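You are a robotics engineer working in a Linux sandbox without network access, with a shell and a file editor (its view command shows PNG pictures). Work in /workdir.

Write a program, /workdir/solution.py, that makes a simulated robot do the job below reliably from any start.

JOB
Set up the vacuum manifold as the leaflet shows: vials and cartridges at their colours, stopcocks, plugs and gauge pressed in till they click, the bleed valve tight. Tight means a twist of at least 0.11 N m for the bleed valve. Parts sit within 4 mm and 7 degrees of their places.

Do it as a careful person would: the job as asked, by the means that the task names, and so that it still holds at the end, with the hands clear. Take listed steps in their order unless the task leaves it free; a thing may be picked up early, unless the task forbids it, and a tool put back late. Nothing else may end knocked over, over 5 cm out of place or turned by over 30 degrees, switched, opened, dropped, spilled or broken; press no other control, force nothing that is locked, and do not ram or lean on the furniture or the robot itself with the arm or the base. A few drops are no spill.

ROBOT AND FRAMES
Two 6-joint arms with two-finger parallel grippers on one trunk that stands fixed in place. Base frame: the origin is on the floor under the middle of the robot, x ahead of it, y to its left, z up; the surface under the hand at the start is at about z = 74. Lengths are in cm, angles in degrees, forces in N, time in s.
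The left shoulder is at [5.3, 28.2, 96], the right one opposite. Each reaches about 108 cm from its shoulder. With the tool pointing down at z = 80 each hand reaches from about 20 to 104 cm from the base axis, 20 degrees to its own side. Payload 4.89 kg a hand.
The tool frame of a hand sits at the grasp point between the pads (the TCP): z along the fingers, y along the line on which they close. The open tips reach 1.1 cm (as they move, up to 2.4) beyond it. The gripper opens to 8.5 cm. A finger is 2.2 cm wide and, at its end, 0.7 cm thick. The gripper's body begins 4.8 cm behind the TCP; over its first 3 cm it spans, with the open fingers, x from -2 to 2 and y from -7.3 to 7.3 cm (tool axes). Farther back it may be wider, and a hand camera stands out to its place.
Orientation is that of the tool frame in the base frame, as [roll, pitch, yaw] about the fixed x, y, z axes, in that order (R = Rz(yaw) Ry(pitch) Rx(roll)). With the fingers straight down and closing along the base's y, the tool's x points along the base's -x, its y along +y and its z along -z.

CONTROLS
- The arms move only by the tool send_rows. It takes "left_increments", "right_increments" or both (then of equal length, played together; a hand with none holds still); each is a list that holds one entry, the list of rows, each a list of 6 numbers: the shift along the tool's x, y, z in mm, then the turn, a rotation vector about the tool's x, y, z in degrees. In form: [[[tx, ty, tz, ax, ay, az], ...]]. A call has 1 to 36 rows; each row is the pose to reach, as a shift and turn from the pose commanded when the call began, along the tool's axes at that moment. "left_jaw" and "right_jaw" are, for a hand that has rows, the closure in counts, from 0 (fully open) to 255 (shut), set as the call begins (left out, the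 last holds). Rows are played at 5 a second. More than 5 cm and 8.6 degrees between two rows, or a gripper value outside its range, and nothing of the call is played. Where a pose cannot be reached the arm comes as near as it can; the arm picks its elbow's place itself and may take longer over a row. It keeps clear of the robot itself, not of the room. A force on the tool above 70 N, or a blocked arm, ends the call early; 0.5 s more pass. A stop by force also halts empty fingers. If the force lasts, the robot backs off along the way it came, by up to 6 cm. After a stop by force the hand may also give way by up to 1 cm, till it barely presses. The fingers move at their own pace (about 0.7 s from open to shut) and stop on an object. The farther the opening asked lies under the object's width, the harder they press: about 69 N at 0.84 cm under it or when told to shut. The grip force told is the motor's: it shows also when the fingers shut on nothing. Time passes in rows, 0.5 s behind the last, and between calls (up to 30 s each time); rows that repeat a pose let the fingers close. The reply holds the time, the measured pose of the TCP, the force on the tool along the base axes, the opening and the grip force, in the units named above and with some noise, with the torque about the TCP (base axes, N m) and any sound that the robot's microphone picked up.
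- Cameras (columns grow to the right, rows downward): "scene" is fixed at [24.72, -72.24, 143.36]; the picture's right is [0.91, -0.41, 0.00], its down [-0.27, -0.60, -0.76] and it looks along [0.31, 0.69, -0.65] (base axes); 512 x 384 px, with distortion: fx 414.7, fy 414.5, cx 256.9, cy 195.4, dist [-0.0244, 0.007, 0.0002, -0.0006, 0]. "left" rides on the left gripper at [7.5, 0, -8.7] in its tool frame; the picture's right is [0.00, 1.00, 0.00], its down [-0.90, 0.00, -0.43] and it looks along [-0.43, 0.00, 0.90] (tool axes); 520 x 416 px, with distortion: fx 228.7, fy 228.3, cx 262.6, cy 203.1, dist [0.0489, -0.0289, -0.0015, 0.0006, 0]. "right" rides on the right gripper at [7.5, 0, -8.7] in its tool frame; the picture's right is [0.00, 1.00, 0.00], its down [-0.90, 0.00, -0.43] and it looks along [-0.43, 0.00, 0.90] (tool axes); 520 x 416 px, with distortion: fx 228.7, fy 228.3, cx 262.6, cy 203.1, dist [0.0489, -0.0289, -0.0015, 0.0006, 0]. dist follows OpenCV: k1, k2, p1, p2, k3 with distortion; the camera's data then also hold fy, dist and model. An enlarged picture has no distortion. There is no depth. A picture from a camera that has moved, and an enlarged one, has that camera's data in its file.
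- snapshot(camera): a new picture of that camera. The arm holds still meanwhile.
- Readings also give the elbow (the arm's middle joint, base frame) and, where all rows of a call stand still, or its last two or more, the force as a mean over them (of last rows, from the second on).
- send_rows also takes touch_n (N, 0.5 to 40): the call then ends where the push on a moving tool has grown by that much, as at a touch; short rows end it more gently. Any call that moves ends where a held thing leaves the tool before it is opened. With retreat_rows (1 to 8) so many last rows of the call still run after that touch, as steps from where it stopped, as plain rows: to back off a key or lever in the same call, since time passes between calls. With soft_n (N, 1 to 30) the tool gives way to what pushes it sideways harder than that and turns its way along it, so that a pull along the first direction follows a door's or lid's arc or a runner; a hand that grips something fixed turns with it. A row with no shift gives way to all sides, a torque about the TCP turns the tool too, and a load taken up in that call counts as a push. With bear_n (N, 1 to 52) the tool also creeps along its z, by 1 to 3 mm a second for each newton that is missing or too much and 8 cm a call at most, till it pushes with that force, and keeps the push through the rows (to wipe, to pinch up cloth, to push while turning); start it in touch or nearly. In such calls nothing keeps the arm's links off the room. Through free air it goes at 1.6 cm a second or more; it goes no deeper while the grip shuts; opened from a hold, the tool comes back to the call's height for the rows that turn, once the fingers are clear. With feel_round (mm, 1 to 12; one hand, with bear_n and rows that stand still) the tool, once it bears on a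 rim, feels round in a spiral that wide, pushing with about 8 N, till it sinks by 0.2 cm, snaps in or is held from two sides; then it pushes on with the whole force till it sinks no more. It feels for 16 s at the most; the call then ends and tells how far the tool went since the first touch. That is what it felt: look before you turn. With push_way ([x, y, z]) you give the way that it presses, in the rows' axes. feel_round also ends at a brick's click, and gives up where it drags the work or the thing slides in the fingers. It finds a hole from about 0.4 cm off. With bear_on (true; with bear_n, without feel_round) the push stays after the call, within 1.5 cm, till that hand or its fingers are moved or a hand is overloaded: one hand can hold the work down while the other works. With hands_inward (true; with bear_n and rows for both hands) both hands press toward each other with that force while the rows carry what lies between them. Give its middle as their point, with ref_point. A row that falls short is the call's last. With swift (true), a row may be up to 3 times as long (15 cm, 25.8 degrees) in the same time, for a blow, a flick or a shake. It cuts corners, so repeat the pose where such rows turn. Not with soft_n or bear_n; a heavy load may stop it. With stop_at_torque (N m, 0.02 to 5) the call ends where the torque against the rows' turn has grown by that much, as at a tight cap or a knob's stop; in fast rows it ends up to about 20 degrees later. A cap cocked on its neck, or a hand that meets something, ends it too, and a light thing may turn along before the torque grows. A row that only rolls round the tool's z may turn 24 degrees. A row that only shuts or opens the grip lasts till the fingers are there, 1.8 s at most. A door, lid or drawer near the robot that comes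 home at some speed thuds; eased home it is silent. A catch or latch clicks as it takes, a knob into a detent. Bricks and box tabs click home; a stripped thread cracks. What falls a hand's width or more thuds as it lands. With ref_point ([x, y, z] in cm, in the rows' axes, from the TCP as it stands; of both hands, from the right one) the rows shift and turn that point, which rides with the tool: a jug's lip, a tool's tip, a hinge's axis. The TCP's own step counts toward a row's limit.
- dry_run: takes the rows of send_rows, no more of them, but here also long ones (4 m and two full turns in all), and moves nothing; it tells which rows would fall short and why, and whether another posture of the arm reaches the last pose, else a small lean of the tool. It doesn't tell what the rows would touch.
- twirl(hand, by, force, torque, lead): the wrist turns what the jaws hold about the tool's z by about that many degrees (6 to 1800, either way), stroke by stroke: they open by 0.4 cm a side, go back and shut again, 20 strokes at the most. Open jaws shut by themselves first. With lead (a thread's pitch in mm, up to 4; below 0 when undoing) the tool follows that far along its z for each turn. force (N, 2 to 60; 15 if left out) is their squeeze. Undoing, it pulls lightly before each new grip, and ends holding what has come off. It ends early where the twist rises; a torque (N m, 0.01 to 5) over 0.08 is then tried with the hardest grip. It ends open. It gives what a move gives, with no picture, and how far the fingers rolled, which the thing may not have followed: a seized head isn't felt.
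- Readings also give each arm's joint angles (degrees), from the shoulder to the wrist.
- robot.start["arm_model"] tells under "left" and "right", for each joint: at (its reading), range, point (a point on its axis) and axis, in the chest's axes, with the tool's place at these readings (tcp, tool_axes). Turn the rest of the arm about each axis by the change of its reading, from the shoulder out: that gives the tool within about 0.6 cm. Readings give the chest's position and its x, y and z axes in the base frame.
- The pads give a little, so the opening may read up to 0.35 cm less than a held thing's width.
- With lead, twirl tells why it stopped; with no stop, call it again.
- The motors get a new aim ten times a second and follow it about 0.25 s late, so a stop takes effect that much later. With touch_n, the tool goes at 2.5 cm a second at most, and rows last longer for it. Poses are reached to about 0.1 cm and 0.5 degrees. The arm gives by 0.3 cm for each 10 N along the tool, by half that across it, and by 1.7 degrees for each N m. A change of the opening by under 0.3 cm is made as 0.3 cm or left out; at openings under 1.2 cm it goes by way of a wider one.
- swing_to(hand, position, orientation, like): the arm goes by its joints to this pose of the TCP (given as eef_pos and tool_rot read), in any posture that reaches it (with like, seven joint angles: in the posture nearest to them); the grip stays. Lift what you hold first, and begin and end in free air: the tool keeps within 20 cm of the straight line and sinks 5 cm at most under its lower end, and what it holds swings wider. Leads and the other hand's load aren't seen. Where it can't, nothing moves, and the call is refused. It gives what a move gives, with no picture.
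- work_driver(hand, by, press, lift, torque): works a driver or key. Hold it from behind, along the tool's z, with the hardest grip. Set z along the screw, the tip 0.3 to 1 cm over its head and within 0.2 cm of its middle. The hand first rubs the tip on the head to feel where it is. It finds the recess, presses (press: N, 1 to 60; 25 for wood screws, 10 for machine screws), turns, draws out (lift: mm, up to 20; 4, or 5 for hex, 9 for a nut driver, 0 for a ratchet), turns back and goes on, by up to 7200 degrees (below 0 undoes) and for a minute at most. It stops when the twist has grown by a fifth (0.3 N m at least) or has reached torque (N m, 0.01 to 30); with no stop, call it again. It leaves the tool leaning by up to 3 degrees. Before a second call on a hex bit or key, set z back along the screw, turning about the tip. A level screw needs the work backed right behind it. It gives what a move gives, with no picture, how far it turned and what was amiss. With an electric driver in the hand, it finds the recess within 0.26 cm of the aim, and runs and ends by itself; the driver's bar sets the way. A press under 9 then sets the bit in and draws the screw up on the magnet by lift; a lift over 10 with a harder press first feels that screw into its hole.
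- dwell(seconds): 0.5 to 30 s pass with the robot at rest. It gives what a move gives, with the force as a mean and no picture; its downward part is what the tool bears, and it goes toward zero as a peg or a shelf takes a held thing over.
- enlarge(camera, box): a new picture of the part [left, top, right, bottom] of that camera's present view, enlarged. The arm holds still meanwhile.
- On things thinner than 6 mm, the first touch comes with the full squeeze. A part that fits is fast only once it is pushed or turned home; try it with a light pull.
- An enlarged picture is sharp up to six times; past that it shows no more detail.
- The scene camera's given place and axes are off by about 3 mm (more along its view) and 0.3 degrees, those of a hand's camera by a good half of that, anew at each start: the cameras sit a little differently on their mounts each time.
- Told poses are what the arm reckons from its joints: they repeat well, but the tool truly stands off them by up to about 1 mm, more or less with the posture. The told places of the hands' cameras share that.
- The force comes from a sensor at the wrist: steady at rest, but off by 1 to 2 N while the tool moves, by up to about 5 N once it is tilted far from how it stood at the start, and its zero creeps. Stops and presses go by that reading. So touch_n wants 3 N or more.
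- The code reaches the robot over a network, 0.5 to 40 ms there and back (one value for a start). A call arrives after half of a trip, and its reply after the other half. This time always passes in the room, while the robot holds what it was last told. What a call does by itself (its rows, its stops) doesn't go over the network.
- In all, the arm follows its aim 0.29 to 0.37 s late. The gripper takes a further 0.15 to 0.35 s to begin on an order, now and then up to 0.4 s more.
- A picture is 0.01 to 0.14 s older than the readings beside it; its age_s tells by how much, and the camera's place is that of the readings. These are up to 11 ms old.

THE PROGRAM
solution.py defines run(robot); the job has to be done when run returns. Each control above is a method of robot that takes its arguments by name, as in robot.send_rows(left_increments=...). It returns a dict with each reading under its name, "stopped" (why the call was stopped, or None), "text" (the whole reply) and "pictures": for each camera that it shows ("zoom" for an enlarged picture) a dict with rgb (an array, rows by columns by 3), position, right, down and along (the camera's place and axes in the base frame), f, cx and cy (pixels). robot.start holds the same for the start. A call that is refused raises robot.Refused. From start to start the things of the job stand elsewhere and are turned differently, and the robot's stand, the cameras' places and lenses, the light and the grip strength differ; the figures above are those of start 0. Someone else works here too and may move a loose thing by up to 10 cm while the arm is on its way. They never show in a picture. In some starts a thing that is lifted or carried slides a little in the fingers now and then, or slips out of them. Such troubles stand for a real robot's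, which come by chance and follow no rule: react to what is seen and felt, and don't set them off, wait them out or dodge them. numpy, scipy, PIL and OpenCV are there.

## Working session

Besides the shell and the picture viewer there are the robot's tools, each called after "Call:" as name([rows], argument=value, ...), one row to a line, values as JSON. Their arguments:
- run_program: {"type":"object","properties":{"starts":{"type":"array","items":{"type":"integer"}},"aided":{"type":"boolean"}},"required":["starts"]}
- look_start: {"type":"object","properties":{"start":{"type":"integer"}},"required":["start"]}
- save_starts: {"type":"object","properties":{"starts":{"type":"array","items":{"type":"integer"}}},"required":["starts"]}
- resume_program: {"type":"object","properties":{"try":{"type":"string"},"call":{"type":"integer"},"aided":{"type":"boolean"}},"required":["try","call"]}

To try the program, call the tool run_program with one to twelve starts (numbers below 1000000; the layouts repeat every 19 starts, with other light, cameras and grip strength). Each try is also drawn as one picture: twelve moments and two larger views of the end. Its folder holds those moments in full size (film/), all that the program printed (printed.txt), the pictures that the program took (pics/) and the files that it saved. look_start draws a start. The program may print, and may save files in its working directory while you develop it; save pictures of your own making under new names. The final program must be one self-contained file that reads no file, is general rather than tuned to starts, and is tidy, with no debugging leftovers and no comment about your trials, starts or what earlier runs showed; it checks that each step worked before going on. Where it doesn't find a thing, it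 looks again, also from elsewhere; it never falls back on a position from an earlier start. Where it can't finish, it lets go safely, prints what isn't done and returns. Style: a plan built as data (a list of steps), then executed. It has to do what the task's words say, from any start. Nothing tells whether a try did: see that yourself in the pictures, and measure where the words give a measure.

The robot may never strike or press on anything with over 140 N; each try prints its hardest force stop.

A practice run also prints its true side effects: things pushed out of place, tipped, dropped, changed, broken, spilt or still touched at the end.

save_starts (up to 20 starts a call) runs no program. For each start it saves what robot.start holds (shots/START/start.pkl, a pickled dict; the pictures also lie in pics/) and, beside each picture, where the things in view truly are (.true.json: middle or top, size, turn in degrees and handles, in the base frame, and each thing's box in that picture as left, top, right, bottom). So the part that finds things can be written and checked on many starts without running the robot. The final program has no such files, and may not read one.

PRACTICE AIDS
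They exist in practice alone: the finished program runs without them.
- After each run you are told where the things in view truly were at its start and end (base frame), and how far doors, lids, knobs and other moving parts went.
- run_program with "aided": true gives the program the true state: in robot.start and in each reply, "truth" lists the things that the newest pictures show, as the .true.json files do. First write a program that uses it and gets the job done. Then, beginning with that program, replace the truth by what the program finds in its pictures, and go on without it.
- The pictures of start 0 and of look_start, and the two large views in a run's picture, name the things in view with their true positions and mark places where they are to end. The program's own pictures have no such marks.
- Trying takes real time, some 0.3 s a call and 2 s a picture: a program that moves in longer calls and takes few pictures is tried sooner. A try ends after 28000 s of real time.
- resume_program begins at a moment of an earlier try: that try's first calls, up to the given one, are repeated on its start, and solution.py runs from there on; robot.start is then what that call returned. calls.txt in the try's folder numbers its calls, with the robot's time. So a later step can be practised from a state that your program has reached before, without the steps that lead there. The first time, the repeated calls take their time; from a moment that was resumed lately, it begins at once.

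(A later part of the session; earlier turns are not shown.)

View /workdir/v/a.png

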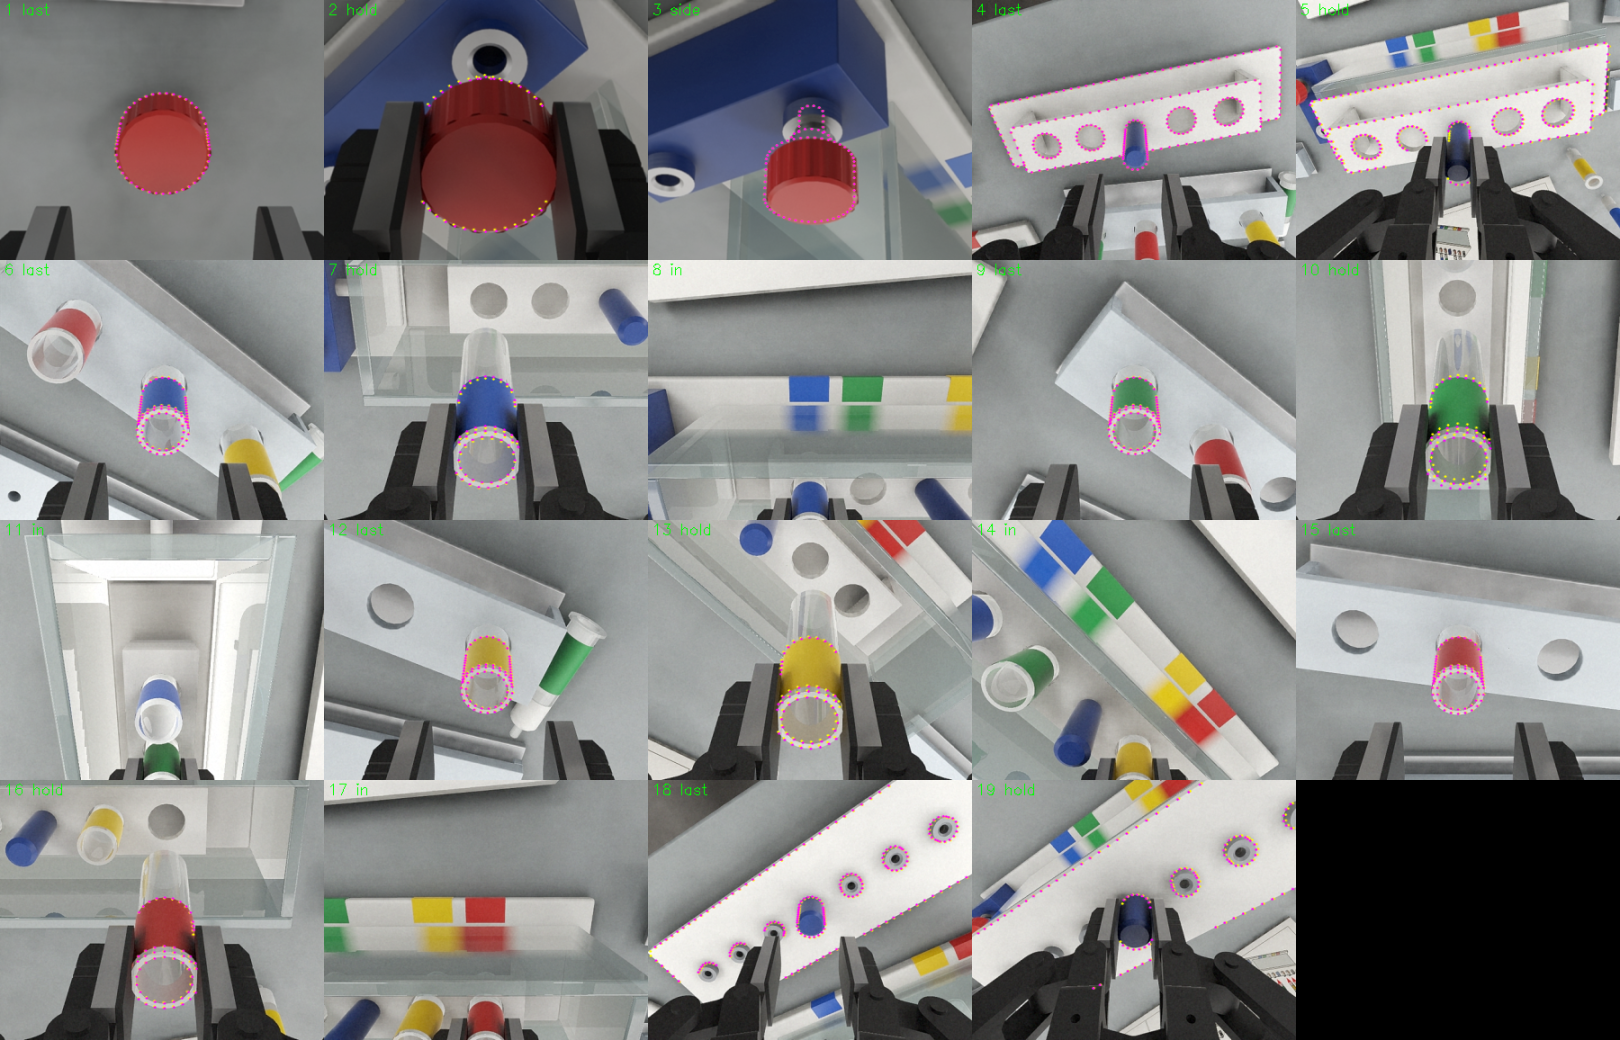

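```bash
cd /workdir && ls && ls src runs && wc -l src/* && cat src/a_shapes.py
```

```text
__pycache__
dbg.py
dev.py
dv.py
exp.py
explib.py
mk.sh
mont.py
ortho.py
pics
runs
shots
solution.py
src
start0
sv
t_big.py
t_big2.py
t_cal.py
t_cal2.py
t_dim.py
t_dim2.py
t_fing.py
t_g.py
t_leaf.py
t_plan.py
t_rim.py
t_small.py
t_tank.py
tr.py
tri.py
tune.py
v
x1.py
xlib.py
runs:
002_start3
003_start0
004_start0
005_start0
006_start0
006_start1
006_start2
006_start3
006_start4
006_start5
006_start6
006_start7
006_start8
006_start9
007_start10
007_start11
007_start12
007_start13
007_start14
007_start15
007_start16
007_start17
007_start18
008_start0
009_start0
010_start0

src:
a_shapes.py
b_vision.py
c_search.py
d_arm.py
e_bench.py
f_grasp.py
g_skills.py
  356 src/a_shapes.py
  175 src/b_vision.py
  232 src/c_search.py
  241 src/d_arm.py
  107 src/e_bench.py
  113 src/f_grasp.py
   52 src/g_skills.py
 1276 total
"""Sets up the vacuum manifold with two arms, by the leaflet's steps.

Things are found by fitting the outlines of simple shape models to pictures of
the hand cameras. Lengths are in cm, angles in degrees, forces in N.
"""
import functools
import itertools
from collections import namedtuple

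import cv2
import numpy as np
from scipy import ndimage
from scipy.spatial.transform import Rotation

# ---------------------------------------------------------------- geometry

X, Y, Z = np.eye(3)
TABLE = 74.0


def unit(v):
    v = np.asarray(v, float)
    return v / np.maximum(np.linalg.norm(v, axis=-1, keepdims=True), 1e-9)


def turn(axis, degrees):
    return Rotation.from_rotvec(unit(axis) * np.radians(degrees)).as_matrix()


def angle(a, b):
    return float(np.degrees(np.arccos(np.clip(unit(a) @ unit(b), -1, 1))))


def heading(v):
    return float(np.degrees(np.arctan2(v[1], v[0])))


def wrap(degrees):
    return (degrees + 180) % 360 - 180


def swing(a, b):
    """The smallest rotation that takes direction a to direction b."""
    axis = np.cross(unit(a), unit(b))
    if np.linalg.norm(axis) < 1e-8:
        axis = np.cross(a, X if abs(a[0]) < 0.9 else Y)
    return turn(axis, angle(a, b))


class Pose:
    """A rigid placement: rotation R and origin p."""

    def __init__(self, R=None, p=(0, 0, 0)):
        self.R = np.eye(3) if R is None else np.asarray(R, float)
        self.p = np.asarray(p, float)

    def __matmul__(self, other):
        return Pose(self.R @ other.R, self.R @ other.p + self.p)

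    def __call__(self, points):
        return np.asarray(points, float) @ self.R.T + self.p

    def local(self, points):
        return (np.asarray(points, float) - self.p) @ self.R

    def inverse(self):
        return Pose(self.R.T, -self.R.T @ self.p)

    def moved(self, shift):
        return Pose(self.R, self.p + shift)

    def turned(self, R, about):
        return Pose(R @ self.R, R @ (self.p - about) + about)

    def toward(self, other, share):
        spin = Rotation.from_matrix(self.R.T @ other.R).as_rotvec()
        return Pose(self.R @ Rotation.from_rotvec(spin * share).as_matrix(),
                    self.p + (other.p - self.p) * share)

    def apart(self, other):
        """Distance and angle to another pose."""
        spin = Rotation.from_matrix(self.R.T @ other.R).magnitude()
        return float(np.linalg.norm(other.p - self.p)), float(np.degrees(spin))


# ------------------------------------------------------------ shape models

COLOURS = ("red", "yellow", "green", "blue")
HUES = {"red": (358, 13), "orange": (24, 12), "yellow": (49, 12), "green": (133, 30), "blue": (224, 20)}
PAINTS = ("any", "light", "dark", "colour") + tuple(HUES)

# Paint says how a piece stands out from what is around it; None: it is not looked for.
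Box = namedtuple("Box", "x y z paint")
Rod = namedtuple("Rod", "r z paint at", defaults=((0, 0),))
Band = namedtuple("Band", "r z paint at", defaults=((0, 0),))
Disc = namedtuple("Disc", "r z paint at", defaults=((0, 0),))
Patch = namedtuple("Patch", "x y z paint")


def span(half, middle=0.0):
    return middle - half, middle + half


class Shape:
    """Boxes and upright rods, with bands, discs and patches painted on them."""

    def __init__(self, pieces, step=0.25, face=None):
        self.pieces, self.step, self.face = pieces, step, face
        boxes = [p for p in pieces if isinstance(p, Box)]
        rods = [p for p in pieces if isinstance(p, Rod)]
        self.boxes = np.array([[b.x, b.y, b.z] for b in boxes], float).reshape(-1, 3, 2)
        self.rods = np.array([[*r.at, r.r, *r.z] for r in rods], float).reshape(-1, 5)
        x, y, r, z0, z1 = self.rods.T
        ends = np.vstack([self.boxes[:, :, 0], self.boxes[:, :, 1], np.c_[x - r, y - r, z0], np.c_[x + r, y + r, z1]])
        self.low, self.high = ends.min(0), ends.max(0)
        self.middle = (self.low + self.high) / 2
        self.reach = np.linalg.norm(self.high - self.low) / 2
        self.sided = [p for p in pieces if isinstance(p, (Rod, Band)) and p.paint]
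        self.holes = [p for p in pieces if isinstance(p, Disc) and p.paint == "dark"]
        self.edges = self._edges()
        cores = [np.linspace([*r.at, r.z[0] + 0.1], [*r.at, r.z[1] - 0.1], 4) for r in rods if r.z[1] - r.z[0] > 0.5]
        cores += [np.linspace(np.mean(b[:3], 1) - Y * np.ptp(b.y) * 0.45, np.mean(b[:3], 1) + Y * np.ptp(b.y) * 0.45, 9) for b in boxes]
        self.core = np.vstack(cores)
        self.hull = self.skin(0.3 if self.reach < 5 else 3.0)

    def _edges(self):
        """Points on the edges: place, tangent, the two faces' normals, paint and length."""
        rows = []

        def add(points, tangent, face_a, face_b, paint, length, mark):
            n = len(points)
            columns = [np.broadcast_to(c, (n, 3)) for c in (points, tangent, face_a, face_b)]
            rows.append(np.column_stack(columns + [np.tile([PAINTS.index(paint), length / n, mark], (n, 1))]))

        def line(a, b, face_a, face_b, paint, mark=0):
            length = np.linalg.norm(b - a)
            n = max(2, round(length / self.step))
            add(a + np.outer((np.arange(n) + 0.5) / n, b - a), unit(b - a), face_a, face_b, paint, length, mark)

        def circle(piece, z, face, mark):
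            n = max(12, round(2 * np.pi * piece.r / min(self.step, 0.3)))
            a = np.arange(n) * 2 * np.pi / n
            out = np.c_[np.cos(a), np.sin(a), np.zeros(n)]
            faces = (face, out) if isinstance(piece, Disc) else (out, face)
            add(out * piece.r + [*piece.at, z], np.cross(Z, out), *faces, piece.paint, 2 * np.pi * piece.r, mark)

        for piece in self.pieces:
            if piece.paint is None:
                continue
            if isinstance(piece, Disc):
                circle(piece, piece.z, Z, 1)
            elif isinstance(piece, (Rod, Band)):
                for z, face in zip(piece.z, (-Z, Z)):
                    circle(piece, z, face, int(isinstance(piece, Band)))
            elif isinstance(piece, Patch):
                (x0, x1), (y0, y1) = piece.x, piece.y
                corners = np.array([[x0, y0, piece.z], [x1, y0, piece.z], [x1, y1, piece.z], [x0, y1, piece.z]], float)
                for i, out in enumerate((-Y, X, Y, -X)):
                    line(corners[i], corners[(i + 1) % 4], Z, out, piece.paint, 1)
            else:
                limits = np.array(piece[:3], float)
                for k, s, t in itertools.product(range(3), (0, 1), (0, 1)):
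                    i, j = (k + 1) % 3, (k + 2) % 3
                    ends = np.zeros((2, 3))
                    ends[:, k], ends[:, i], ends[:, j] = limits[k], limits[i, s], limits[j, t]
                    line(*ends, np.eye(3)[i] * (2 * s - 1), np.eye(3)[j] * (2 * t - 1), piece.paint)
        return np.vstack(rows) if rows else np.zeros((0, 15))

    def outline(self, eye):
        """The edges seen from eye, as rows of place, tangent, outward direction, paint and length."""
        e = self.edges
        sight = unit(eye - e[:, :3])
        facing, sees_b = (sight * e[:, 6:9]).sum(1), (sight * e[:, 9:12]).sum(1) > 0
        mark = e[:, 14] > 0
        outward = e[:, 9:12] + e[:, 6:9] * ~mark[:, None]
        lengths = e[:, 13] * np.where(mark, np.minimum(facing / 0.3, 1), 1)
        rows = [np.c_[e[:, :6], outward, e[:, 12], lengths][np.where(mark, facing > 0.08, (facing > 0) != sees_b)]]
        for piece in self.sided:
            dx, dy = eye[0] - piece.at[0], eye[1] - piece.at[1]
            distance = np.hypot(dx, dy)
            if distance > piece.r * 1.05:
                length = piece.z[1] - piece.z[0]
                n = max(2, round(length / min(self.step, 0.3)))
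                a = np.repeat(np.arctan2(dy, dx) + np.arccos(piece.r / distance) * np.array([-1, 1]), n)
                side = np.zeros((2 * n, 11))
                side[:, 6], side[:, 7], side[:, 5] = np.cos(a), np.sin(a), 1
                side[:, :2] = side[:, 6:8] * piece.r + piece.at
                side[:, 2] = np.tile(piece.z[0] + (np.arange(n) + 0.5) * length / n, 2)
                side[:, 9:] = PAINTS.index(piece.paint), length / n
                rows.append(side)
        rows = np.vstack(rows)
        return rows[~self.hides(rows[:, :3], eye, -0.04)]

    def hides(self, points, eye, grow=0.0):
        """Which points the shape, grown by so much, hides from eye."""
        ray = eye - points
        ray = np.where(np.abs(ray) < 1e-9, 1e-9, ray)[:, None]
        start = points[:, None]
        a = (self.boxes[:, :, 0] - grow - start) / ray
        b = (self.boxes[:, :, 1] + grow - start) / ray
        enter, leave = np.minimum(a, b).max(2), np.maximum(a, b).min(2)
        hidden = ((enter < leave) & (leave > 0) & (enter < 1)).any(1)
        if len(self.rods):
            off = start[..., :2] - self.rods[:, :2]
            flat = (ray[..., :2] ** 2).sum(2)
            nearest = -(off * ray[..., :2]).sum(2) / flat
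            inside = nearest ** 2 - ((off ** 2).sum(2) - (self.rods[:, 2] + grow) ** 2) / flat
            half = np.sqrt(np.maximum(inside, 0))
            a = (self.rods[:, 3] - grow - start[..., 2]) / ray[..., 2]
            b = (self.rods[:, 4] + grow - start[..., 2]) / ray[..., 2]
            enter = np.maximum(nearest - half, np.minimum(a, b))
            leave = np.minimum(nearest + half, np.maximum(a, b))
            hidden |= ((enter < leave) & (leave > 0) & (enter < 1)).any(1)
        return hidden

    def distance(self, points):
        """The signed distance of points from the shape."""
        points = points[:, None]
        box = np.maximum(self.boxes[:, :, 0] - points, points - self.boxes[:, :, 1])
        radial = np.linalg.norm(points[..., :2] - self.rods[:, :2], axis=2) - self.rods[:, 2]
        rod = np.stack([radial, np.maximum(self.rods[:, 3] - points[..., 2], points[..., 2] - self.rods[:, 4])], 2)
        solid = np.hstack([np.linalg.norm(np.maximum(d, 0), axis=2) + np.minimum(d.max(2), 0) for d in (box, rod)]).min(1)
        for hole in self.holes:
            inside = hole.r + 0.1 - np.linalg.norm(points[:, 0, :2] - hole.at, axis=1)
            solid = np.maximum(solid, np.minimum(inside, points[:, 0, 2]))
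        return solid

    def skin(self, step):
        """Points all over the surface."""
        def spaced(low, high):
            return np.linspace(low, high, max(2, int(np.ceil((high - low) / step)) + 1))

        points = []
        for limits in self.boxes:
            grid = np.stack(np.meshgrid(*[spaced(*pair) for pair in limits]), 3).reshape(-1, 3)
            points.append(grid[((grid == limits[:, 0]) | (grid == limits[:, 1])).any(1)])
        for x, y, r, z0, z1 in self.rods:
            a = np.linspace(0, 2 * np.pi, max(8, int(2 * np.pi * r / step)), endpoint=False)
            points += [np.c_[x + r * np.cos(a), y + r * np.sin(a), np.full(len(a), z)] for z in spaced(z0, z1)]
        return np.vstack(points)


PITCH = 3.2
LEAFLET_LEAN, LEAFLET_FOOT = 31, 0.75
SLOTS = (-2 * PITCH, -PITCH, PITCH, 2 * PITCH)
END_SLOTS = (-3 * PITCH, 3 * PITCH)
PLATE_TOP, TANK_TOP = 0.98, 10.0
VALVE_PORT, GAUGE_PORT = np.array([-2.8, -16.7, 5.0]), np.array([2.8, -16.7, 5.0])
LID_UNDERSIDE, LID_TOP, LID_PORT = 0.8, 1.68, 2.3
CARRIER_FLOOR, CARRIER_TOP = 0.38, 4.18


def tank_shape(tank_x=3.6, tank_y=12.2, wall=0.6, plate_x=5.22, plate_y0=-19.07, plate_y1=13.02, plate_z=PLATE_TOP,
               block_x=4.58, block_y=-16.7, block_w=1.69, block_z=4.4, port_x=2.8, port_z=5.0, port_r=0.92,
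               hole_r=0.42, patch_x=-3.81, patch_y=1.2):
    pieces = [Box(span(plate_x), (plate_y0, plate_y1), (0, plate_z), None), Patch(span(plate_x), (plate_y0, plate_y1), plate_z, "light"),
              Box(span(block_x), span(block_w, block_y), (plate_z, block_z), "blue"),
              Box(span(0.5), (block_y, -tank_y), (2.2, 3.2), None)]
    for s in (-1, 1):
        pieces += [Box(span(wall / 2, s * (tank_x - wall / 2)), span(tank_y), (plate_z, TANK_TOP), None),
                   Box(span(tank_x), span(wall / 2, s * (tank_y - wall / 2)), (plate_z, TANK_TOP), None),
                   Rod(port_r, (block_z, port_z), None, (s * port_x, block_y)),
                   Disc(port_r, port_z, "light", (s * port_x, block_y))]
    pieces += [Patch((-plate_x, patch_x), span(patch_y, y), plate_z, "colour") for y in SLOTS]
    return Shape(pieces, 0.3, Patch(span(block_x), span(block_w, block_y), block_z, "blue"))


def lid_shape(x=3.9, y=12.5, z0=LID_UNDERSIDE, z1=LID_TOP, port_z=LID_PORT, port_r=0.7, hole_r=0.26, hole_z=1.9, knob_r=0.85, knob_z=4.3):
    pieces = [Box(span(x), span(y), (z0, z1), None), Patch(span(x), span(y), z1, "light"),
              Box(span(2.9), span(11.4), (0, z0), None), Rod(knob_r, (z1, knob_z), "blue")]
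    for at in SLOTS + END_SLOTS:
        pieces += [Rod(port_r, (z1, port_z), "any", (0, at))]
    return Shape(pieces, 0.6, pieces[1])


def carrier_shape(x=2.85, y=11.45, z=CARRIER_FLOOR, top_x=1.8, top_y=8.5, top_z=CARRIER_TOP, hole_r=0.97, knob_r=0.68, knob_z=8.6):
    pieces = [Box(span(x), span(y), (0, z), None), Patch(span(x), span(y), z, "light"),
              Box(span(top_x), span(top_y), (z, top_z), None), Patch(span(top_x), span(top_y), top_z, "any"),
              Rod(knob_r, (top_z, knob_z), "blue")]
    return Shape(pieces + [Disc(hole_r, top_z, "dark", (0, at)) for at in SLOTS], 0.6, pieces[1])


def rack_shape(holes, pitch, y, top, hole_r, x=2.0, foot_x=2.79, foot_z=0.4, sheet=0.5):
    pieces = [Box(span(foot_x), span(y), (0, foot_z), None), Patch(span(foot_x), span(y), foot_z, "light"),
              Box(span(x), span(y), (top - sheet, top), None), Patch(span(x), span(y), top, "any")]
    pieces += [Box(span(x), span(0.2, s * (y - 0.2)), (foot_z, top - sheet), None) for s in (-1, 1)]
    pieces += [Disc(hole_r, top, "dark", (0, (i - (holes - 1) / 2) * pitch)) for i in range(holes)]
    return Shape(pieces, 0.6, pieces[3])


def cartridge_shape(colour, tip=1.0, r=0.78, band0=3.52, band1=6.52, flange_r=1.01, top=7.3, packing=2.4, bore=0.65):
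    return Shape([Rod(0.24, (0, tip), "light"), Rod(r, (tip, packing), "light"), Rod(r, (packing, top - 0.15), None),
                  Band(r + 0.01, (band0, band1), colour), Rod(flange_r, (top - 0.15, top), "light"), Disc(bore, top, "any")])


def vial_shape(colour, r=0.87, band0=4.38, band1=7.15, top=7.4, bore=0.72):
    return Shape([Rod(r, (0, top), None), Band(r + 0.01, (band0, band1), colour), Disc(r + 0.02, top, "light"), Disc(bore, top, "any")])


def stopcock_shape(stem=2.13, stem_r=0.25, r=0.65, top=4.7, lever_x=1.23, lever_y=0.26, lever0=2.42, lever1=4.06):
    return Shape([Rod(stem_r, (0, stem), "light"), Rod(r, (stem, top), "light"),
                  Box((0.6, lever_x), span(lever_y), (lever0, lever1), "orange")], 0.2)


def plug_shape(stem=1.22, stem_r=0.25, r=0.69, top=3.2):
    return Shape([Rod(stem_r, (0, stem), "dark"), Rod(r, (stem, top), "dark")], 0.2)


def gauge_shape(stem=1.55, stem_r=0.36, neck=2.4, neck_r=0.72, r=2.08, top=4.4, dial_r=1.93):
    return Shape([Rod(stem_r, (0, stem), "any"), Rod(neck_r, (stem, neck), "any"), Rod(r, (neck, top), "any"),
                  Disc(dial_r, top, "light"), Disc(0.15, top, "any")], 0.3)


def valve_shape(stem=1.0, stem_r=0.36, neck=1.78, neck_r=0.6, r=1.29, top=3.03):
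    return Shape([Rod(stem_r, (0, stem), "any"), Rod(neck_r, (stem, neck), "any"), Rod(r, (neck, top), "red")], 0.2)


def leaflet_shape(y=21.0, z=29.7):
    sheet = Box((0, 0.3), span(y), (LEAFLET_FOOT, LEAFLET_FOOT + z), "light")
    return Shape([sheet, Box((0.02, 3), span(y - 0.1), (0, z), None)], 1.0, Patch((0.38, 0.39), span(y), 0.65, "light"))


SHAPES = {
    "leaflet": leaflet_shape(), "tank": tank_shape(), "lid": lid_shape(), "carrier": carrier_shape(),
    "vial rack": rack_shape(4, 4.4, 9.4, 3.6, 0.88), "cartridge rack": rack_shape(4, 4.4, 9.4, 1.78, 0.29),
    "stopcock rack": rack_shape(4, 4.4, 9.4, 2.97, 0.29), "plug rack": rack_shape(2, 4.4, 5.0, 1.98, 0.29),
    "gauge rack": rack_shape(2, 6.5, 7.1, 2.2, 0.44),
    "stopcock": stopcock_shape(), "plug": plug_shape(), "gauge": gauge_shape(), "valve": valve_shape(),
    **{f"{c} cartridge": cartridge_shape(c) for c in COLOURS}, **{f"{c} vial": vial_shape(c) for c in COLOURS},
}


class Thing:
    """A shape at a pose. A small part's origin is its tip, and its z axis points to its head."""

    def __init__(self, name, pose, shape=None):
        self.name, self.pose, self.shape = name, pose, shape or SHAPES[name]
        self.kind = name.split()[-1]
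        self.match = self.score = self.seen = 0.0

    def at(self, pose):
        return Thing(self.name, pose, self.shape)

    @property
    def middle(self):
        return self.pose(self.shape.middle)

    @property
    def axis(self):
        return self.pose.R[:, 2]

    def hides(self, points, eye, grow=0.0):
        return self.shape.hides(self.pose.local(points), self.pose.local(eye), grow)

    def distance(self, points):
        return self.shape.distance(self.pose.local(points))
```

```bash
cd /workdir && cat src/b_vision.py src/c_search.py
```

```text
# ------------------------------------------------------------------ seeing

def ramp(values, low, high):
    return np.clip((values - low) / (high - low), 0, 1)


def sample(image, at):
    """Interpolates an image at an array of (column, row) places."""
    flat = np.asarray(at, np.float32).reshape(-1, at.shape[-2], 2)
    out = cv2.remap(image, flat, None, cv2.INTER_LINEAR, borderMode=cv2.BORDER_REPLICATE)
    return out.reshape(at.shape[:-1] + image.shape[2:])


class View:
    """An undistorted picture with its camera's pose and the things that block its sight."""

    def __init__(self, picture, camera, balance=(1, 1, 1), blocks=()):
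        self.picture, self.camera, self.blocks = picture, camera, list(blocks)
        self.f, self.centre = picture["f"], np.array([picture["cx"], picture["cy"]])
        self.raw, self.balance = picture["rgb"], np.float32(balance)
        self.size = np.array(self.raw.shape[1::-1])
        self.image = cv2.GaussianBlur(self.raw * self.balance / np.float32(255), (0, 0), 0.7)
        self._maps = {}

    def balanced(self, balance):
        return View(self.picture, self.camera, balance, self.blocks)

    @property
    def eye(self):
        return self.camera.p

    def project(self, points):
        local = self.camera.local(points)
        return local[..., :2] / np.maximum(local[..., 2:], 0.1) * self.f + self.centre

    def scale(self, point):
        """Pixels for each cm at that point."""
        return self.f / max(self.camera.local(point)[2], 1.0)

    def shows(self, at, border=3):
        return ((at > border) & (at < self.size - 1 - border)).all(-1)

    def map(self, paint):
        """How much each pixel has of a paint; for light, dark and any, a measure of brightness."""
        if paint not in self._maps:
            if paint in ("any", "light", "dark"):
                value = np.log(self.image.min(2) * 0.5 + self.image.mean(2) * 0.5 + 0.04) * 2.5
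                self._maps[paint] = -value if paint == "dark" else value
            else:
                hue, saturation, bright = cv2.split(cv2.cvtColor(self.image, cv2.COLOR_RGB2HSV))
                value = ramp(saturation * bright / (bright + 0.04), 0.2, 0.45)
                if paint != "colour":
                    middle, width = HUES[paint]
                    value = value * ramp(np.abs(wrap(hue - middle)), width * 1.4, width * 0.7)
                self._maps[paint] = value.astype(np.float32)
        return self._maps[paint]

    def outline(self, thing, others=()):
        """The thing's edges in sight: points, their pixels, outward normals there, paints and lengths."""
        rows = thing.shape.outline(thing.pose.local(self.eye))
        points = thing.pose(rows[:, :3])
        at = self.project(points)
        keep = self.shows(at)
        sight = self.eye - thing.middle
        for other in itertools.chain(self.blocks, others):
            off = other.middle - thing.middle
            aside = np.linalg.norm(off - sight * np.clip(off @ sight / (sight @ sight), 0, 1))
            if aside < other.shape.reach + thing.shape.reach and keep.any():
                keep[keep] = ~other.hides(points[keep], self.eye, 0.1 if other in self.blocks else -0.03)
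        rows, points, at = rows[keep], points[keep], at[keep]
        tangent = (self.project(points + 0.01 * rows[:, 3:6] @ thing.pose.R.T) - at) * 100
        outward = self.project(points + 0.01 * rows[:, 6:9] @ thing.pose.R.T) - at
        normal = unit(tangent[:, ::-1] * [1, -1])
        normal *= np.where((normal * outward).sum(1) < 0, -1, 1)[:, None]
        lengths = rows[:, 10] * np.linalg.norm(tangent, axis=1) / self.scale(thing.middle)
        return points, at, normal, rows[:, 9].astype(int), lengths

    def contrast(self, inside, outside, paints):
        """From 0 to 1, how much the pairs of places look like the two sides of an edge of these paints."""
        result = np.zeros(inside.shape[:-1], np.float32)
        for index in np.unique(paints):
            rows, paint = paints == index, PAINTS[index]
            step = sample(self.map(paint), inside[rows]) - sample(self.map(paint), outside[rows])
            if paint in ("any", "light", "dark"):
                step = np.abs(step) if paint == "any" else np.maximum(step, -0.25 * step)
                step = step ** 2 / (step ** 2 + (0.35 if paint == "dark" else 0.22) ** 2)
            result[rows] = np.clip(step, 0, 1)
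        return result

    def find_edges(self, at, normal, paints, reach):
        """Along each normal, the offset in pixels of the likeliest edge within reach, and its strength."""
        offsets = np.arange(-int(reach) - 3, int(reach) + 4, dtype=float)
        line = at[:, None] + offsets[:, None] * normal[:, None]
        beside = (normal[:, ::-1] * [1, -1])[:, None]
        profile = sum(sample(self.image, line + k * beside) for k in (-1.2, 0, 1.2)) / 3
        slope = np.linalg.norm(profile[:, 2:] - profile[:, :-2], axis=2)
        before, here, after = slope[:, :-2], slope[:, 1:-1], slope[:, 2:]
        strength = self.contrast(line[:, :-4] - 0.5 * normal[:, None], line[:, 4:] + 0.5 * normal[:, None], paints)
        strength *= (here >= before) & (here > after)
        best = np.argmax(strength * np.sqrt(here) * np.exp(-(offsets[2:-2] / (reach + 1)) ** 2), 1)
        pick = np.arange(len(at)), best
        curve = np.minimum(before[pick] - 2 * here[pick] + after[pick], -1e-6)
        return offsets[2:-2][best] + np.clip((before[pick] - after[pick]) / (2 * curve), -0.5, 0.5), strength[pick]


FREE = (1.0, 1.0, 1.0, 20, 20, 20)
UPRIGHT = (1.0, 1.0, 1.0, 0.3, 0.3, 20)
LEVEL = (1.0, 1.0, 0.15, 0.1, 0.1, 20)


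def fit(thing, views, others=(), slack=FREE, reaches=(0.4, 0.25, 0.15, 0.1, 0.08), prior=None, frame=np.eye(3)):
    """The thing, moved so that its outline lies on the edges in the views.

    slack says how far its middle may be from the prior pose along the frame's axes, and how far turned about them.
    """
    prior = prior or thing.pose
    axes = np.kron(np.eye(2), frame)
    stiffness = axes @ np.diag(1 / np.r_[slack[:3], np.radians(slack[3:])] ** 2) @ axes.T
    for reach in reaches:
        rows, offsets, weights = [], [], []
        for view in views:
            points, at, normal, paints, lengths = view.outline(thing, others)
            if len(points) < 4:
                continue
            pixels = max(reach * view.scale(thing.middle), 1.5)
            offset, strength = view.find_edges(at, normal, paints, pixels)
            local = view.camera.local(points)
            across = np.c_[normal, -(normal * local[:, :2]).sum(1) / local[:, 2]] @ view.camera.R.T
            rows.append(np.c_[across, np.cross(points - thing.middle, across)])
            offsets.append(offset * local[:, 2] / view.f)
            weights.append(strength * lengths / (0.02 ** 2 + (0.6 * local[:, 2] / view.f) ** 2))
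        if not rows:
            break
        rows, offsets, weights = np.vstack(rows), np.hstack(offsets), np.hstack(weights)
        away = np.r_[thing.middle - prior(thing.shape.middle), Rotation.from_matrix(thing.pose.R @ prior.R.T).as_rotvec()]
        step = np.zeros(6)
        for width in (0.8, 0.5, 0.35):
            weighted = rows.T * (weights / (1 + ((offsets - rows @ step) / (reach * width)) ** 2) ** 2)
            step = np.linalg.solve(weighted @ rows + stiffness, weighted @ offsets - stiffness @ away)
        thing = thing.at(thing.pose.turned(Rotation.from_rotvec(step[3:]).as_matrix(), thing.middle).moved(step[:3]))
    return rate(thing, views, others)


def rate(thing, views, others=()):
    """Sets the thing's match, the share of its outline that the views bear out, and its score, the weight of it."""
    found = seen = whole = 0.0
    for view in views:
        whole += view.outline(thing)[4].sum()
        points, at, normal, paints, lengths = view.outline(thing, others)
        if len(points) >= 4:
            near = max(0.05 * view.scale(thing.middle), 1.1)
            offset, strength = view.find_edges(at, normal, paints, near * 1.5)
            found += (lengths * strength * np.exp(-(offset / (1.4 * near)) ** 4)).sum()
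            seen += lengths.sum()
    thing.match, thing.score, thing.seen = found / max(seen, 0.55 * whole, 1.0), found - 0.3 * seen, seen
    return thing


def slide(thing, views, shifts, others=(), gap=0.14):
    """A rough score of the thing for each of these shifts."""
    scores = np.zeros(len(shifts))
    for view in views:
        points, at, normal, paints, lengths = view.outline(thing, others)
        if len(points) >= 4:
            moved = at[:, None] + (view.project(thing.middle + shifts) - view.project(thing.middle))
            across = normal[:, None] * gap * view.scale(thing.middle)
            scores += lengths @ (view.contrast(moved - across, moved + across, paints) - 0.3)
    return scores


def grid(*ranges):
    """All combinations of the values from -half to half, for each (half, step)."""
    return np.array(list(itertools.product(*[np.arange(-half, half + 1e-6, step) for half, step in ranges])))


# --------------------------------------------------------------- searching

class Chart:
    """A grid on a level plane under the views, onto which their pictures are laid."""

    def __init__(self, views, cell):
        corners = []
        for view in views:
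            rays = np.c_[(np.array([[0, 0], [0, 1], [1, 0], [1, 1]]) * view.size - view.centre) / view.f, np.ones(4)]
            rays = rays @ view.camera.R.T
            corners.append(view.eye + rays * (view.eye[2] - TABLE) / np.maximum(-rays[:, 2:], 0.5))
        corners = np.vstack(corners)[:, :2]
        self.views, self.cell, self.origin = views, cell, corners.min(0)
        self.size = tuple(int(n) for n in np.ceil(np.ptp(corners, axis=0) / cell))

    def lay(self, view, image, z):
        """The image as it falls on the plane at height z (rows along y), and the part that it covers."""
        plane = np.c_[X * self.cell, Y * self.cell, np.r_[self.origin, z] - view.eye]
        lens = np.array([[view.f, 0, view.centre[0]], [0, view.f, view.centre[1]], [0, 0, 1]])
        warp, flags = lens @ view.camera.R.T @ plane, cv2.INTER_LINEAR | cv2.WARP_INVERSE_MAP
        return (cv2.warpPerspective(image, warp, self.size, flags=flags, borderMode=cv2.BORDER_REPLICATE),
                cv2.warpPerspective(np.ones(image.shape[:2], np.float32), warp, self.size, flags=flags))

    def mean(self, images, z, doubt=0.3):
        laid = [self.lay(view, image, z) for view, image in zip(self.views, images)]
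        return sum(image * covered for image, covered in laid) / (sum(covered for _, covered in laid) + doubt)

    def grain(self, z):
        """The direction of edges on the plane, as the cosine and sine of twice their normal's angle."""
        total, count = 0, 0.3
        for view in self.views:
            smooth = cv2.GaussianBlur(np.log(view.image + 0.05), (0, 0), 0.8)
            image, covered = self.lay(view, smooth, z)
            gx, gy = (cv2.Sobel(image, cv2.CV_32F, *order) / 4 for order in ((1, 0), (0, 1)))
            xx, yy, xy = (gx * gx).mean(2), (gy * gy).mean(2), (gx * gy).mean(2)
            total, count = total + np.stack([xx - yy, 2 * xy]) * covered / (xx + yy + 0.08 ** 2), count + covered
        return total / count

    def peaks(self, scores, apart, floor, most):
        """The best local maxima of a map or a stack of maps: their indices, and their places on the plane."""
        size = int(apart / self.cell) * 2 + 1
        found = np.argwhere((scores == ndimage.maximum_filter(scores, size)) & (scores > floor))
        found = found[np.argsort(-scores[tuple(found.T)])][:most]
        return [(tuple(index), self.origin + index[:-3:-1] * self.cell) for index in found]


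def rectangles(chart, face, most):
    """Poses at which a shape's level face, a rectangle, fits the edges in the chart."""
    (x0, x1), (y0, y1) = face.x, face.y
    half = np.array([x1 - x0, y1 - y0]) / 2
    grain = chart.grain(TABLE + face.z)
    radius = int(np.linalg.norm(half) / chart.cell) + 3
    cells = np.stack(np.meshgrid(*[np.arange(-radius, radius + 1) * chart.cell] * 2), 2)
    yaws = np.arange(-90, 90, 3)
    scores = []
    for yaw in yaws:
        off = np.abs(cells @ turn(Z, yaw)[:2, :2]) - half
        sides = np.exp(-(off / 0.25) ** 2) * (off[..., ::-1] < 0) / np.sqrt(half[::-1])
        template = np.float32((sides[..., 0] - sides[..., 1]) / sides.sum())
        aligned = np.float32(grain[0] * np.cos(np.radians(2 * yaw)) + grain[1] * np.sin(np.radians(2 * yaw)))
        scores.append(cv2.filter2D(aligned, -1, template, borderType=cv2.BORDER_CONSTANT))
    scores = np.array(scores)
    best, yaw_at = scores.max(0), yaws[scores.argmax(0)]
    if face.paint in HUES:
        paint = chart.mean([view.map(face.paint) for view in chart.views], TABLE + face.z)
        best = best * cv2.GaussianBlur(paint, (0, 0), half.min() / chart.cell)
    middle = np.array([x0 + x1, y0 + y1, 0]) / 2
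    poses = []
    for index, place in chart.peaks(best, 1.0, 0.02, most):
        for flip in (0, 180) if abs(middle[1]) > 1 else (0,):
            R = turn(Z, yaw_at[index] + flip)
            poses.append(Pose(R, np.r_[place, TABLE] - R @ middle))
    return poses


def overlap(a, b):
    """Whether two things would have to reach into each other."""
    if np.linalg.norm(a.middle - b.middle) > a.shape.reach + b.shape.reach:
        return False
    small, large = sorted((a, b), key=lambda thing: thing.shape.reach)
    return large.distance(small.pose(small.shape.core)).min() < 0.02


def choose(candidates, wanted, others, least, weight=0.6):
    """The best candidates that leave each other room, as many of each name as wanted."""
    chosen = []
    for thing in sorted(candidates, key=lambda c: -c.match * c.score):
        if (thing.match > least and thing.score > weight * min(thing.shape.reach, 5)
                and sum(c.name == thing.name for c in chosen) < wanted[thing.name]
                and not any(overlap(thing, other) for other in [*chosen, *others])):
            chosen.append(thing)
    return chosen


def find_large(names, views, others=()):
    """Finds those of the named things that stand level on the table."""
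    chart = Chart(views, 0.2)
    candidates = []
    for name in names:
        for pose in rectangles(chart, SHAPES[name].face, 4):
            thing = Thing(name, pose)
            if not any(overlap(thing, other) for other in others):
                candidates.append(fit(thing, views, others, LEVEL))
    return choose(candidates, dict.fromkeys(names, 1), others, 0.35)


def find_leaflet(tank, views):
    """The leaflet leans back behind the tank; it is found by its foot."""
    chart = Chart(views, 0.2)
    behind = lambda place: tank.pose.local(place)[0] > 12
    candidates = []
    for pose in rectangles(chart, SHAPES["leaflet"].face, 12):
        if behind(pose.p) and angle(pose.R[:, 0], tank.pose.R[:, 0]) < 45:
            thing = Thing("leaflet", pose @ Pose(turn(Y, LEAFLET_LEAN)))
            shifts = grid((1.0, 0.25), (4.0, 0.25), (0, 1)) @ pose.R.T
            thing = thing.at(thing.pose.moved(shifts[slide(thing, views, shifts, gap=0.3).argmax()]))
            candidates.append(fit(thing, views, (), (1, 1, 0.2, 0.3, 0.3, 5), (0.8, 0.5, 0.3, 0.2, 0.1), frame=pose.R))
    return choose(candidates, {"leaflet": 1}, (), 0.3)


MARKS = {"stopcock": ((0.9, 0, 3.0), 0.4), "plug": ((0, 0, 2.2), 0.4), "valve": ((0, 0, 2.4), 0.4),
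         "gauge": ((0, 0, 3.5), 1.4), "vial": ((0, 0, 5.5), 0.6), "cartridge": ((0, 0, 4.9), 0.6)}


def paint_of(name):
    return {"stopcock": "orange", "valve": "red", "plug": "dark", "gauge": "detail"}.get(name, name.split()[0])


def spots(view, paint, known):
    """The places in a view that stand out by a paint, or by edges that no known thing has: strength and direction."""
    cm = view.scale(np.r_[view.eye[:2], TABLE])
    light = view.map("light")
    if paint == "detail":
        covered = np.zeros(light.shape, np.uint8)
        for thing in known:
            cv2.fillConvexPoly(covered, cv2.convexHull(np.int32(view.project(thing.pose(thing.shape.hull)))), 1)
        gx, gy = (cv2.Sobel(light, cv2.CV_32F, *order) / 4 for order in ((1, 0), (0, 1)))
        weight = (1 - cv2.dilate(covered, np.ones((int(0.8 * cm) | 1,) * 2))) / (gx * gx + gy * gy + 0.2 ** 2)
        xx, yy, xy = (cv2.GaussianBlur(np.float32(a * b * weight), (0, 0), 1.4 * cm, borderType=cv2.BORDER_CONSTANT)
                      for a, b in ((gx, gx), (gy, gy), (gx, gy)))
        image = 4 * (xx + yy - np.hypot(xx - yy, 2 * xy))
    elif paint == "dark":
        bar = np.ones((1, int(3.8 * cm) | 1), np.uint8)
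        around = np.minimum(*(cv2.morphologyEx(light, cv2.MORPH_CLOSE, kernel) for kernel in (bar, bar.T)))
        image = ramp(np.minimum(around, np.percentile(light, 60)) - light, 0.6, 2.0) * (1 - view.map("colour"))
        image = cv2.GaussianBlur(np.float32(image), (0, 0), 0.5 * cm) ** 2
    else:
        image = cv2.GaussianBlur(view.map(paint), (0, 0), 0.4 * cm)
    peaks = np.argwhere((image == ndimage.maximum_filter(image, int(1.5 * cm) | 1)) & (image > 0.1))
    return [(image[row, column], view.camera.R @ unit(np.r_[([column, row] - view.centre) / view.f, 1]))
            for row, column in peaks if view.shows(np.array([column, row]), 0.5 * cm)]


def attitudes(kind, tilts):
    """Rotations in which a part may rest, with its axis tilted so far from the vertical."""
    result = []
    for tilt in tilts:
        upright = tilt in (0, 180)
        rolls = (0,) if kind != "stopcock" else range(0, 360, 30) if upright else (-70, 70, 180)
        result += [turn(Z, yaw) @ turn(Y, tilt) @ turn(Z, roll)
                   for yaw in ((0,) if upright else range(0, 360, 15)) for roll in rolls]
    return result


def best_of(name, poses, shifts, views, others):
    """The part, fitted from those of the poses that suit the views best."""
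    thing = Thing(name, poses[0])
    views = sorted((v for v in views if v.shows(v.project(thing.middle), 10)),
                   key=lambda v: np.linalg.norm(v.eye - thing.middle))[:5]
    others = [o for o in others if o.distance(thing.middle[None])[0] < 12]
    ranked = []
    for pose in poses:
        scores = slide(thing.at(pose), views, shifts, others)
        ranked.append((scores.max(), pose.moved(shifts[scores.argmax()])))
    ranked.sort(key=lambda pair: -pair[0])
    fitted = [fit(thing.at(pose), views, others, UPRIGHT if abs(pose.R[2, 2]) > 0.99 else FREE, (0.3, 0.2, 0.12, 0.08))
              for _, pose in ranked[:3]]
    return [t for t in fitted if t.pose(t.shape.hull)[:, 2].min() > TABLE - 0.4]


def on_ray(name, eye, ray, stances, views, others):
    """Candidates for a part whose marked piece lies on the ray from eye."""
    kind = name.split()[-1]
    mark, wide = MARKS[kind]
    poses = []
    for tilts, lift in stances:
        for R in attitudes(kind, tilts):
            height = TABLE + lift + (R @ mark)[2] - (SHAPES[name].hull @ R[2]).min()
            poses.append(Pose(R, eye + ray * (height - eye[2]) / ray[2] - R @ mark))
    shifts = grid((wide, 0.2), (wide, 0.2), (0.5, 0.5)) @ np.array([X, Y, ray / ray[2]])
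    return best_of(name, poses, shifts, views, others)


def in_racks(names, views, others):
    """Candidates for parts that stand in their racks."""
    candidates = []
    for name, rack in itertools.product(names, others):
        kind = name.split()[-1]
        if rack.name == kind.replace("valve", "gauge") + " rack":
            for hole in rack.shape.holes:
                poses = [Pose(R, rack.pose([*hole.at, 0.65])) for R in attitudes(kind, (0,))]
                candidates += best_of(name, poses, grid((0.15, 0.15), (0.15, 0.15), (0.2, 0.2)), views, others)
    return candidates


USUAL = (((0, 90, 180), 0.4),)
UNUSUAL = (((30, 55, 72, 108, 125, 155), 0.4), ((0, 72, 90, 108), 1.8), ((90,), 3.2))


def find_small(wanted, views, others):
    """Finds small parts, however they rest; wanted says how many there are of each name."""
    candidates = in_racks(wanted, views, others)
    found = choose(candidates, wanted, others, 0.45, 1.2)

    def missing():
        return {name: count - sum(t.name == name for t in found) for name, count in wanted.items()}

    solid = [o for o in others if o.kind != "rack"]
    for paint in dict.fromkeys(paint_of(name) for name in wanted):
        rays = sorted(((strength, view.eye, ray) for view in views for strength, ray in spots(view, paint, [*others, *found])),
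                      key=lambda r: -r[0])
        for stances, patience in ((USUAL, 12), (UNUSUAL, 4)):
            for _, eye, ray in rays:
                names = [name for name, count in missing().items() if count and paint_of(name) == paint]
                foot = (eye + ray * (TABLE - eye[2]) / ray[2])[None]
                if names and patience and not any(t.hides(foot, eye, 0.3)[0] for t in solid + found):
                    new = [t for name in names for t in on_ray(name, eye, ray, stances, views, [*others, *found])]
                    sure = choose(new, missing(), [*others, *found], 0.62, 2.0)[:1]
                    found, candidates, patience = found + sure, candidates + new, patience - (not sure)
    return found + choose(candidates, missing(), [*others, *found], 0.42)
```

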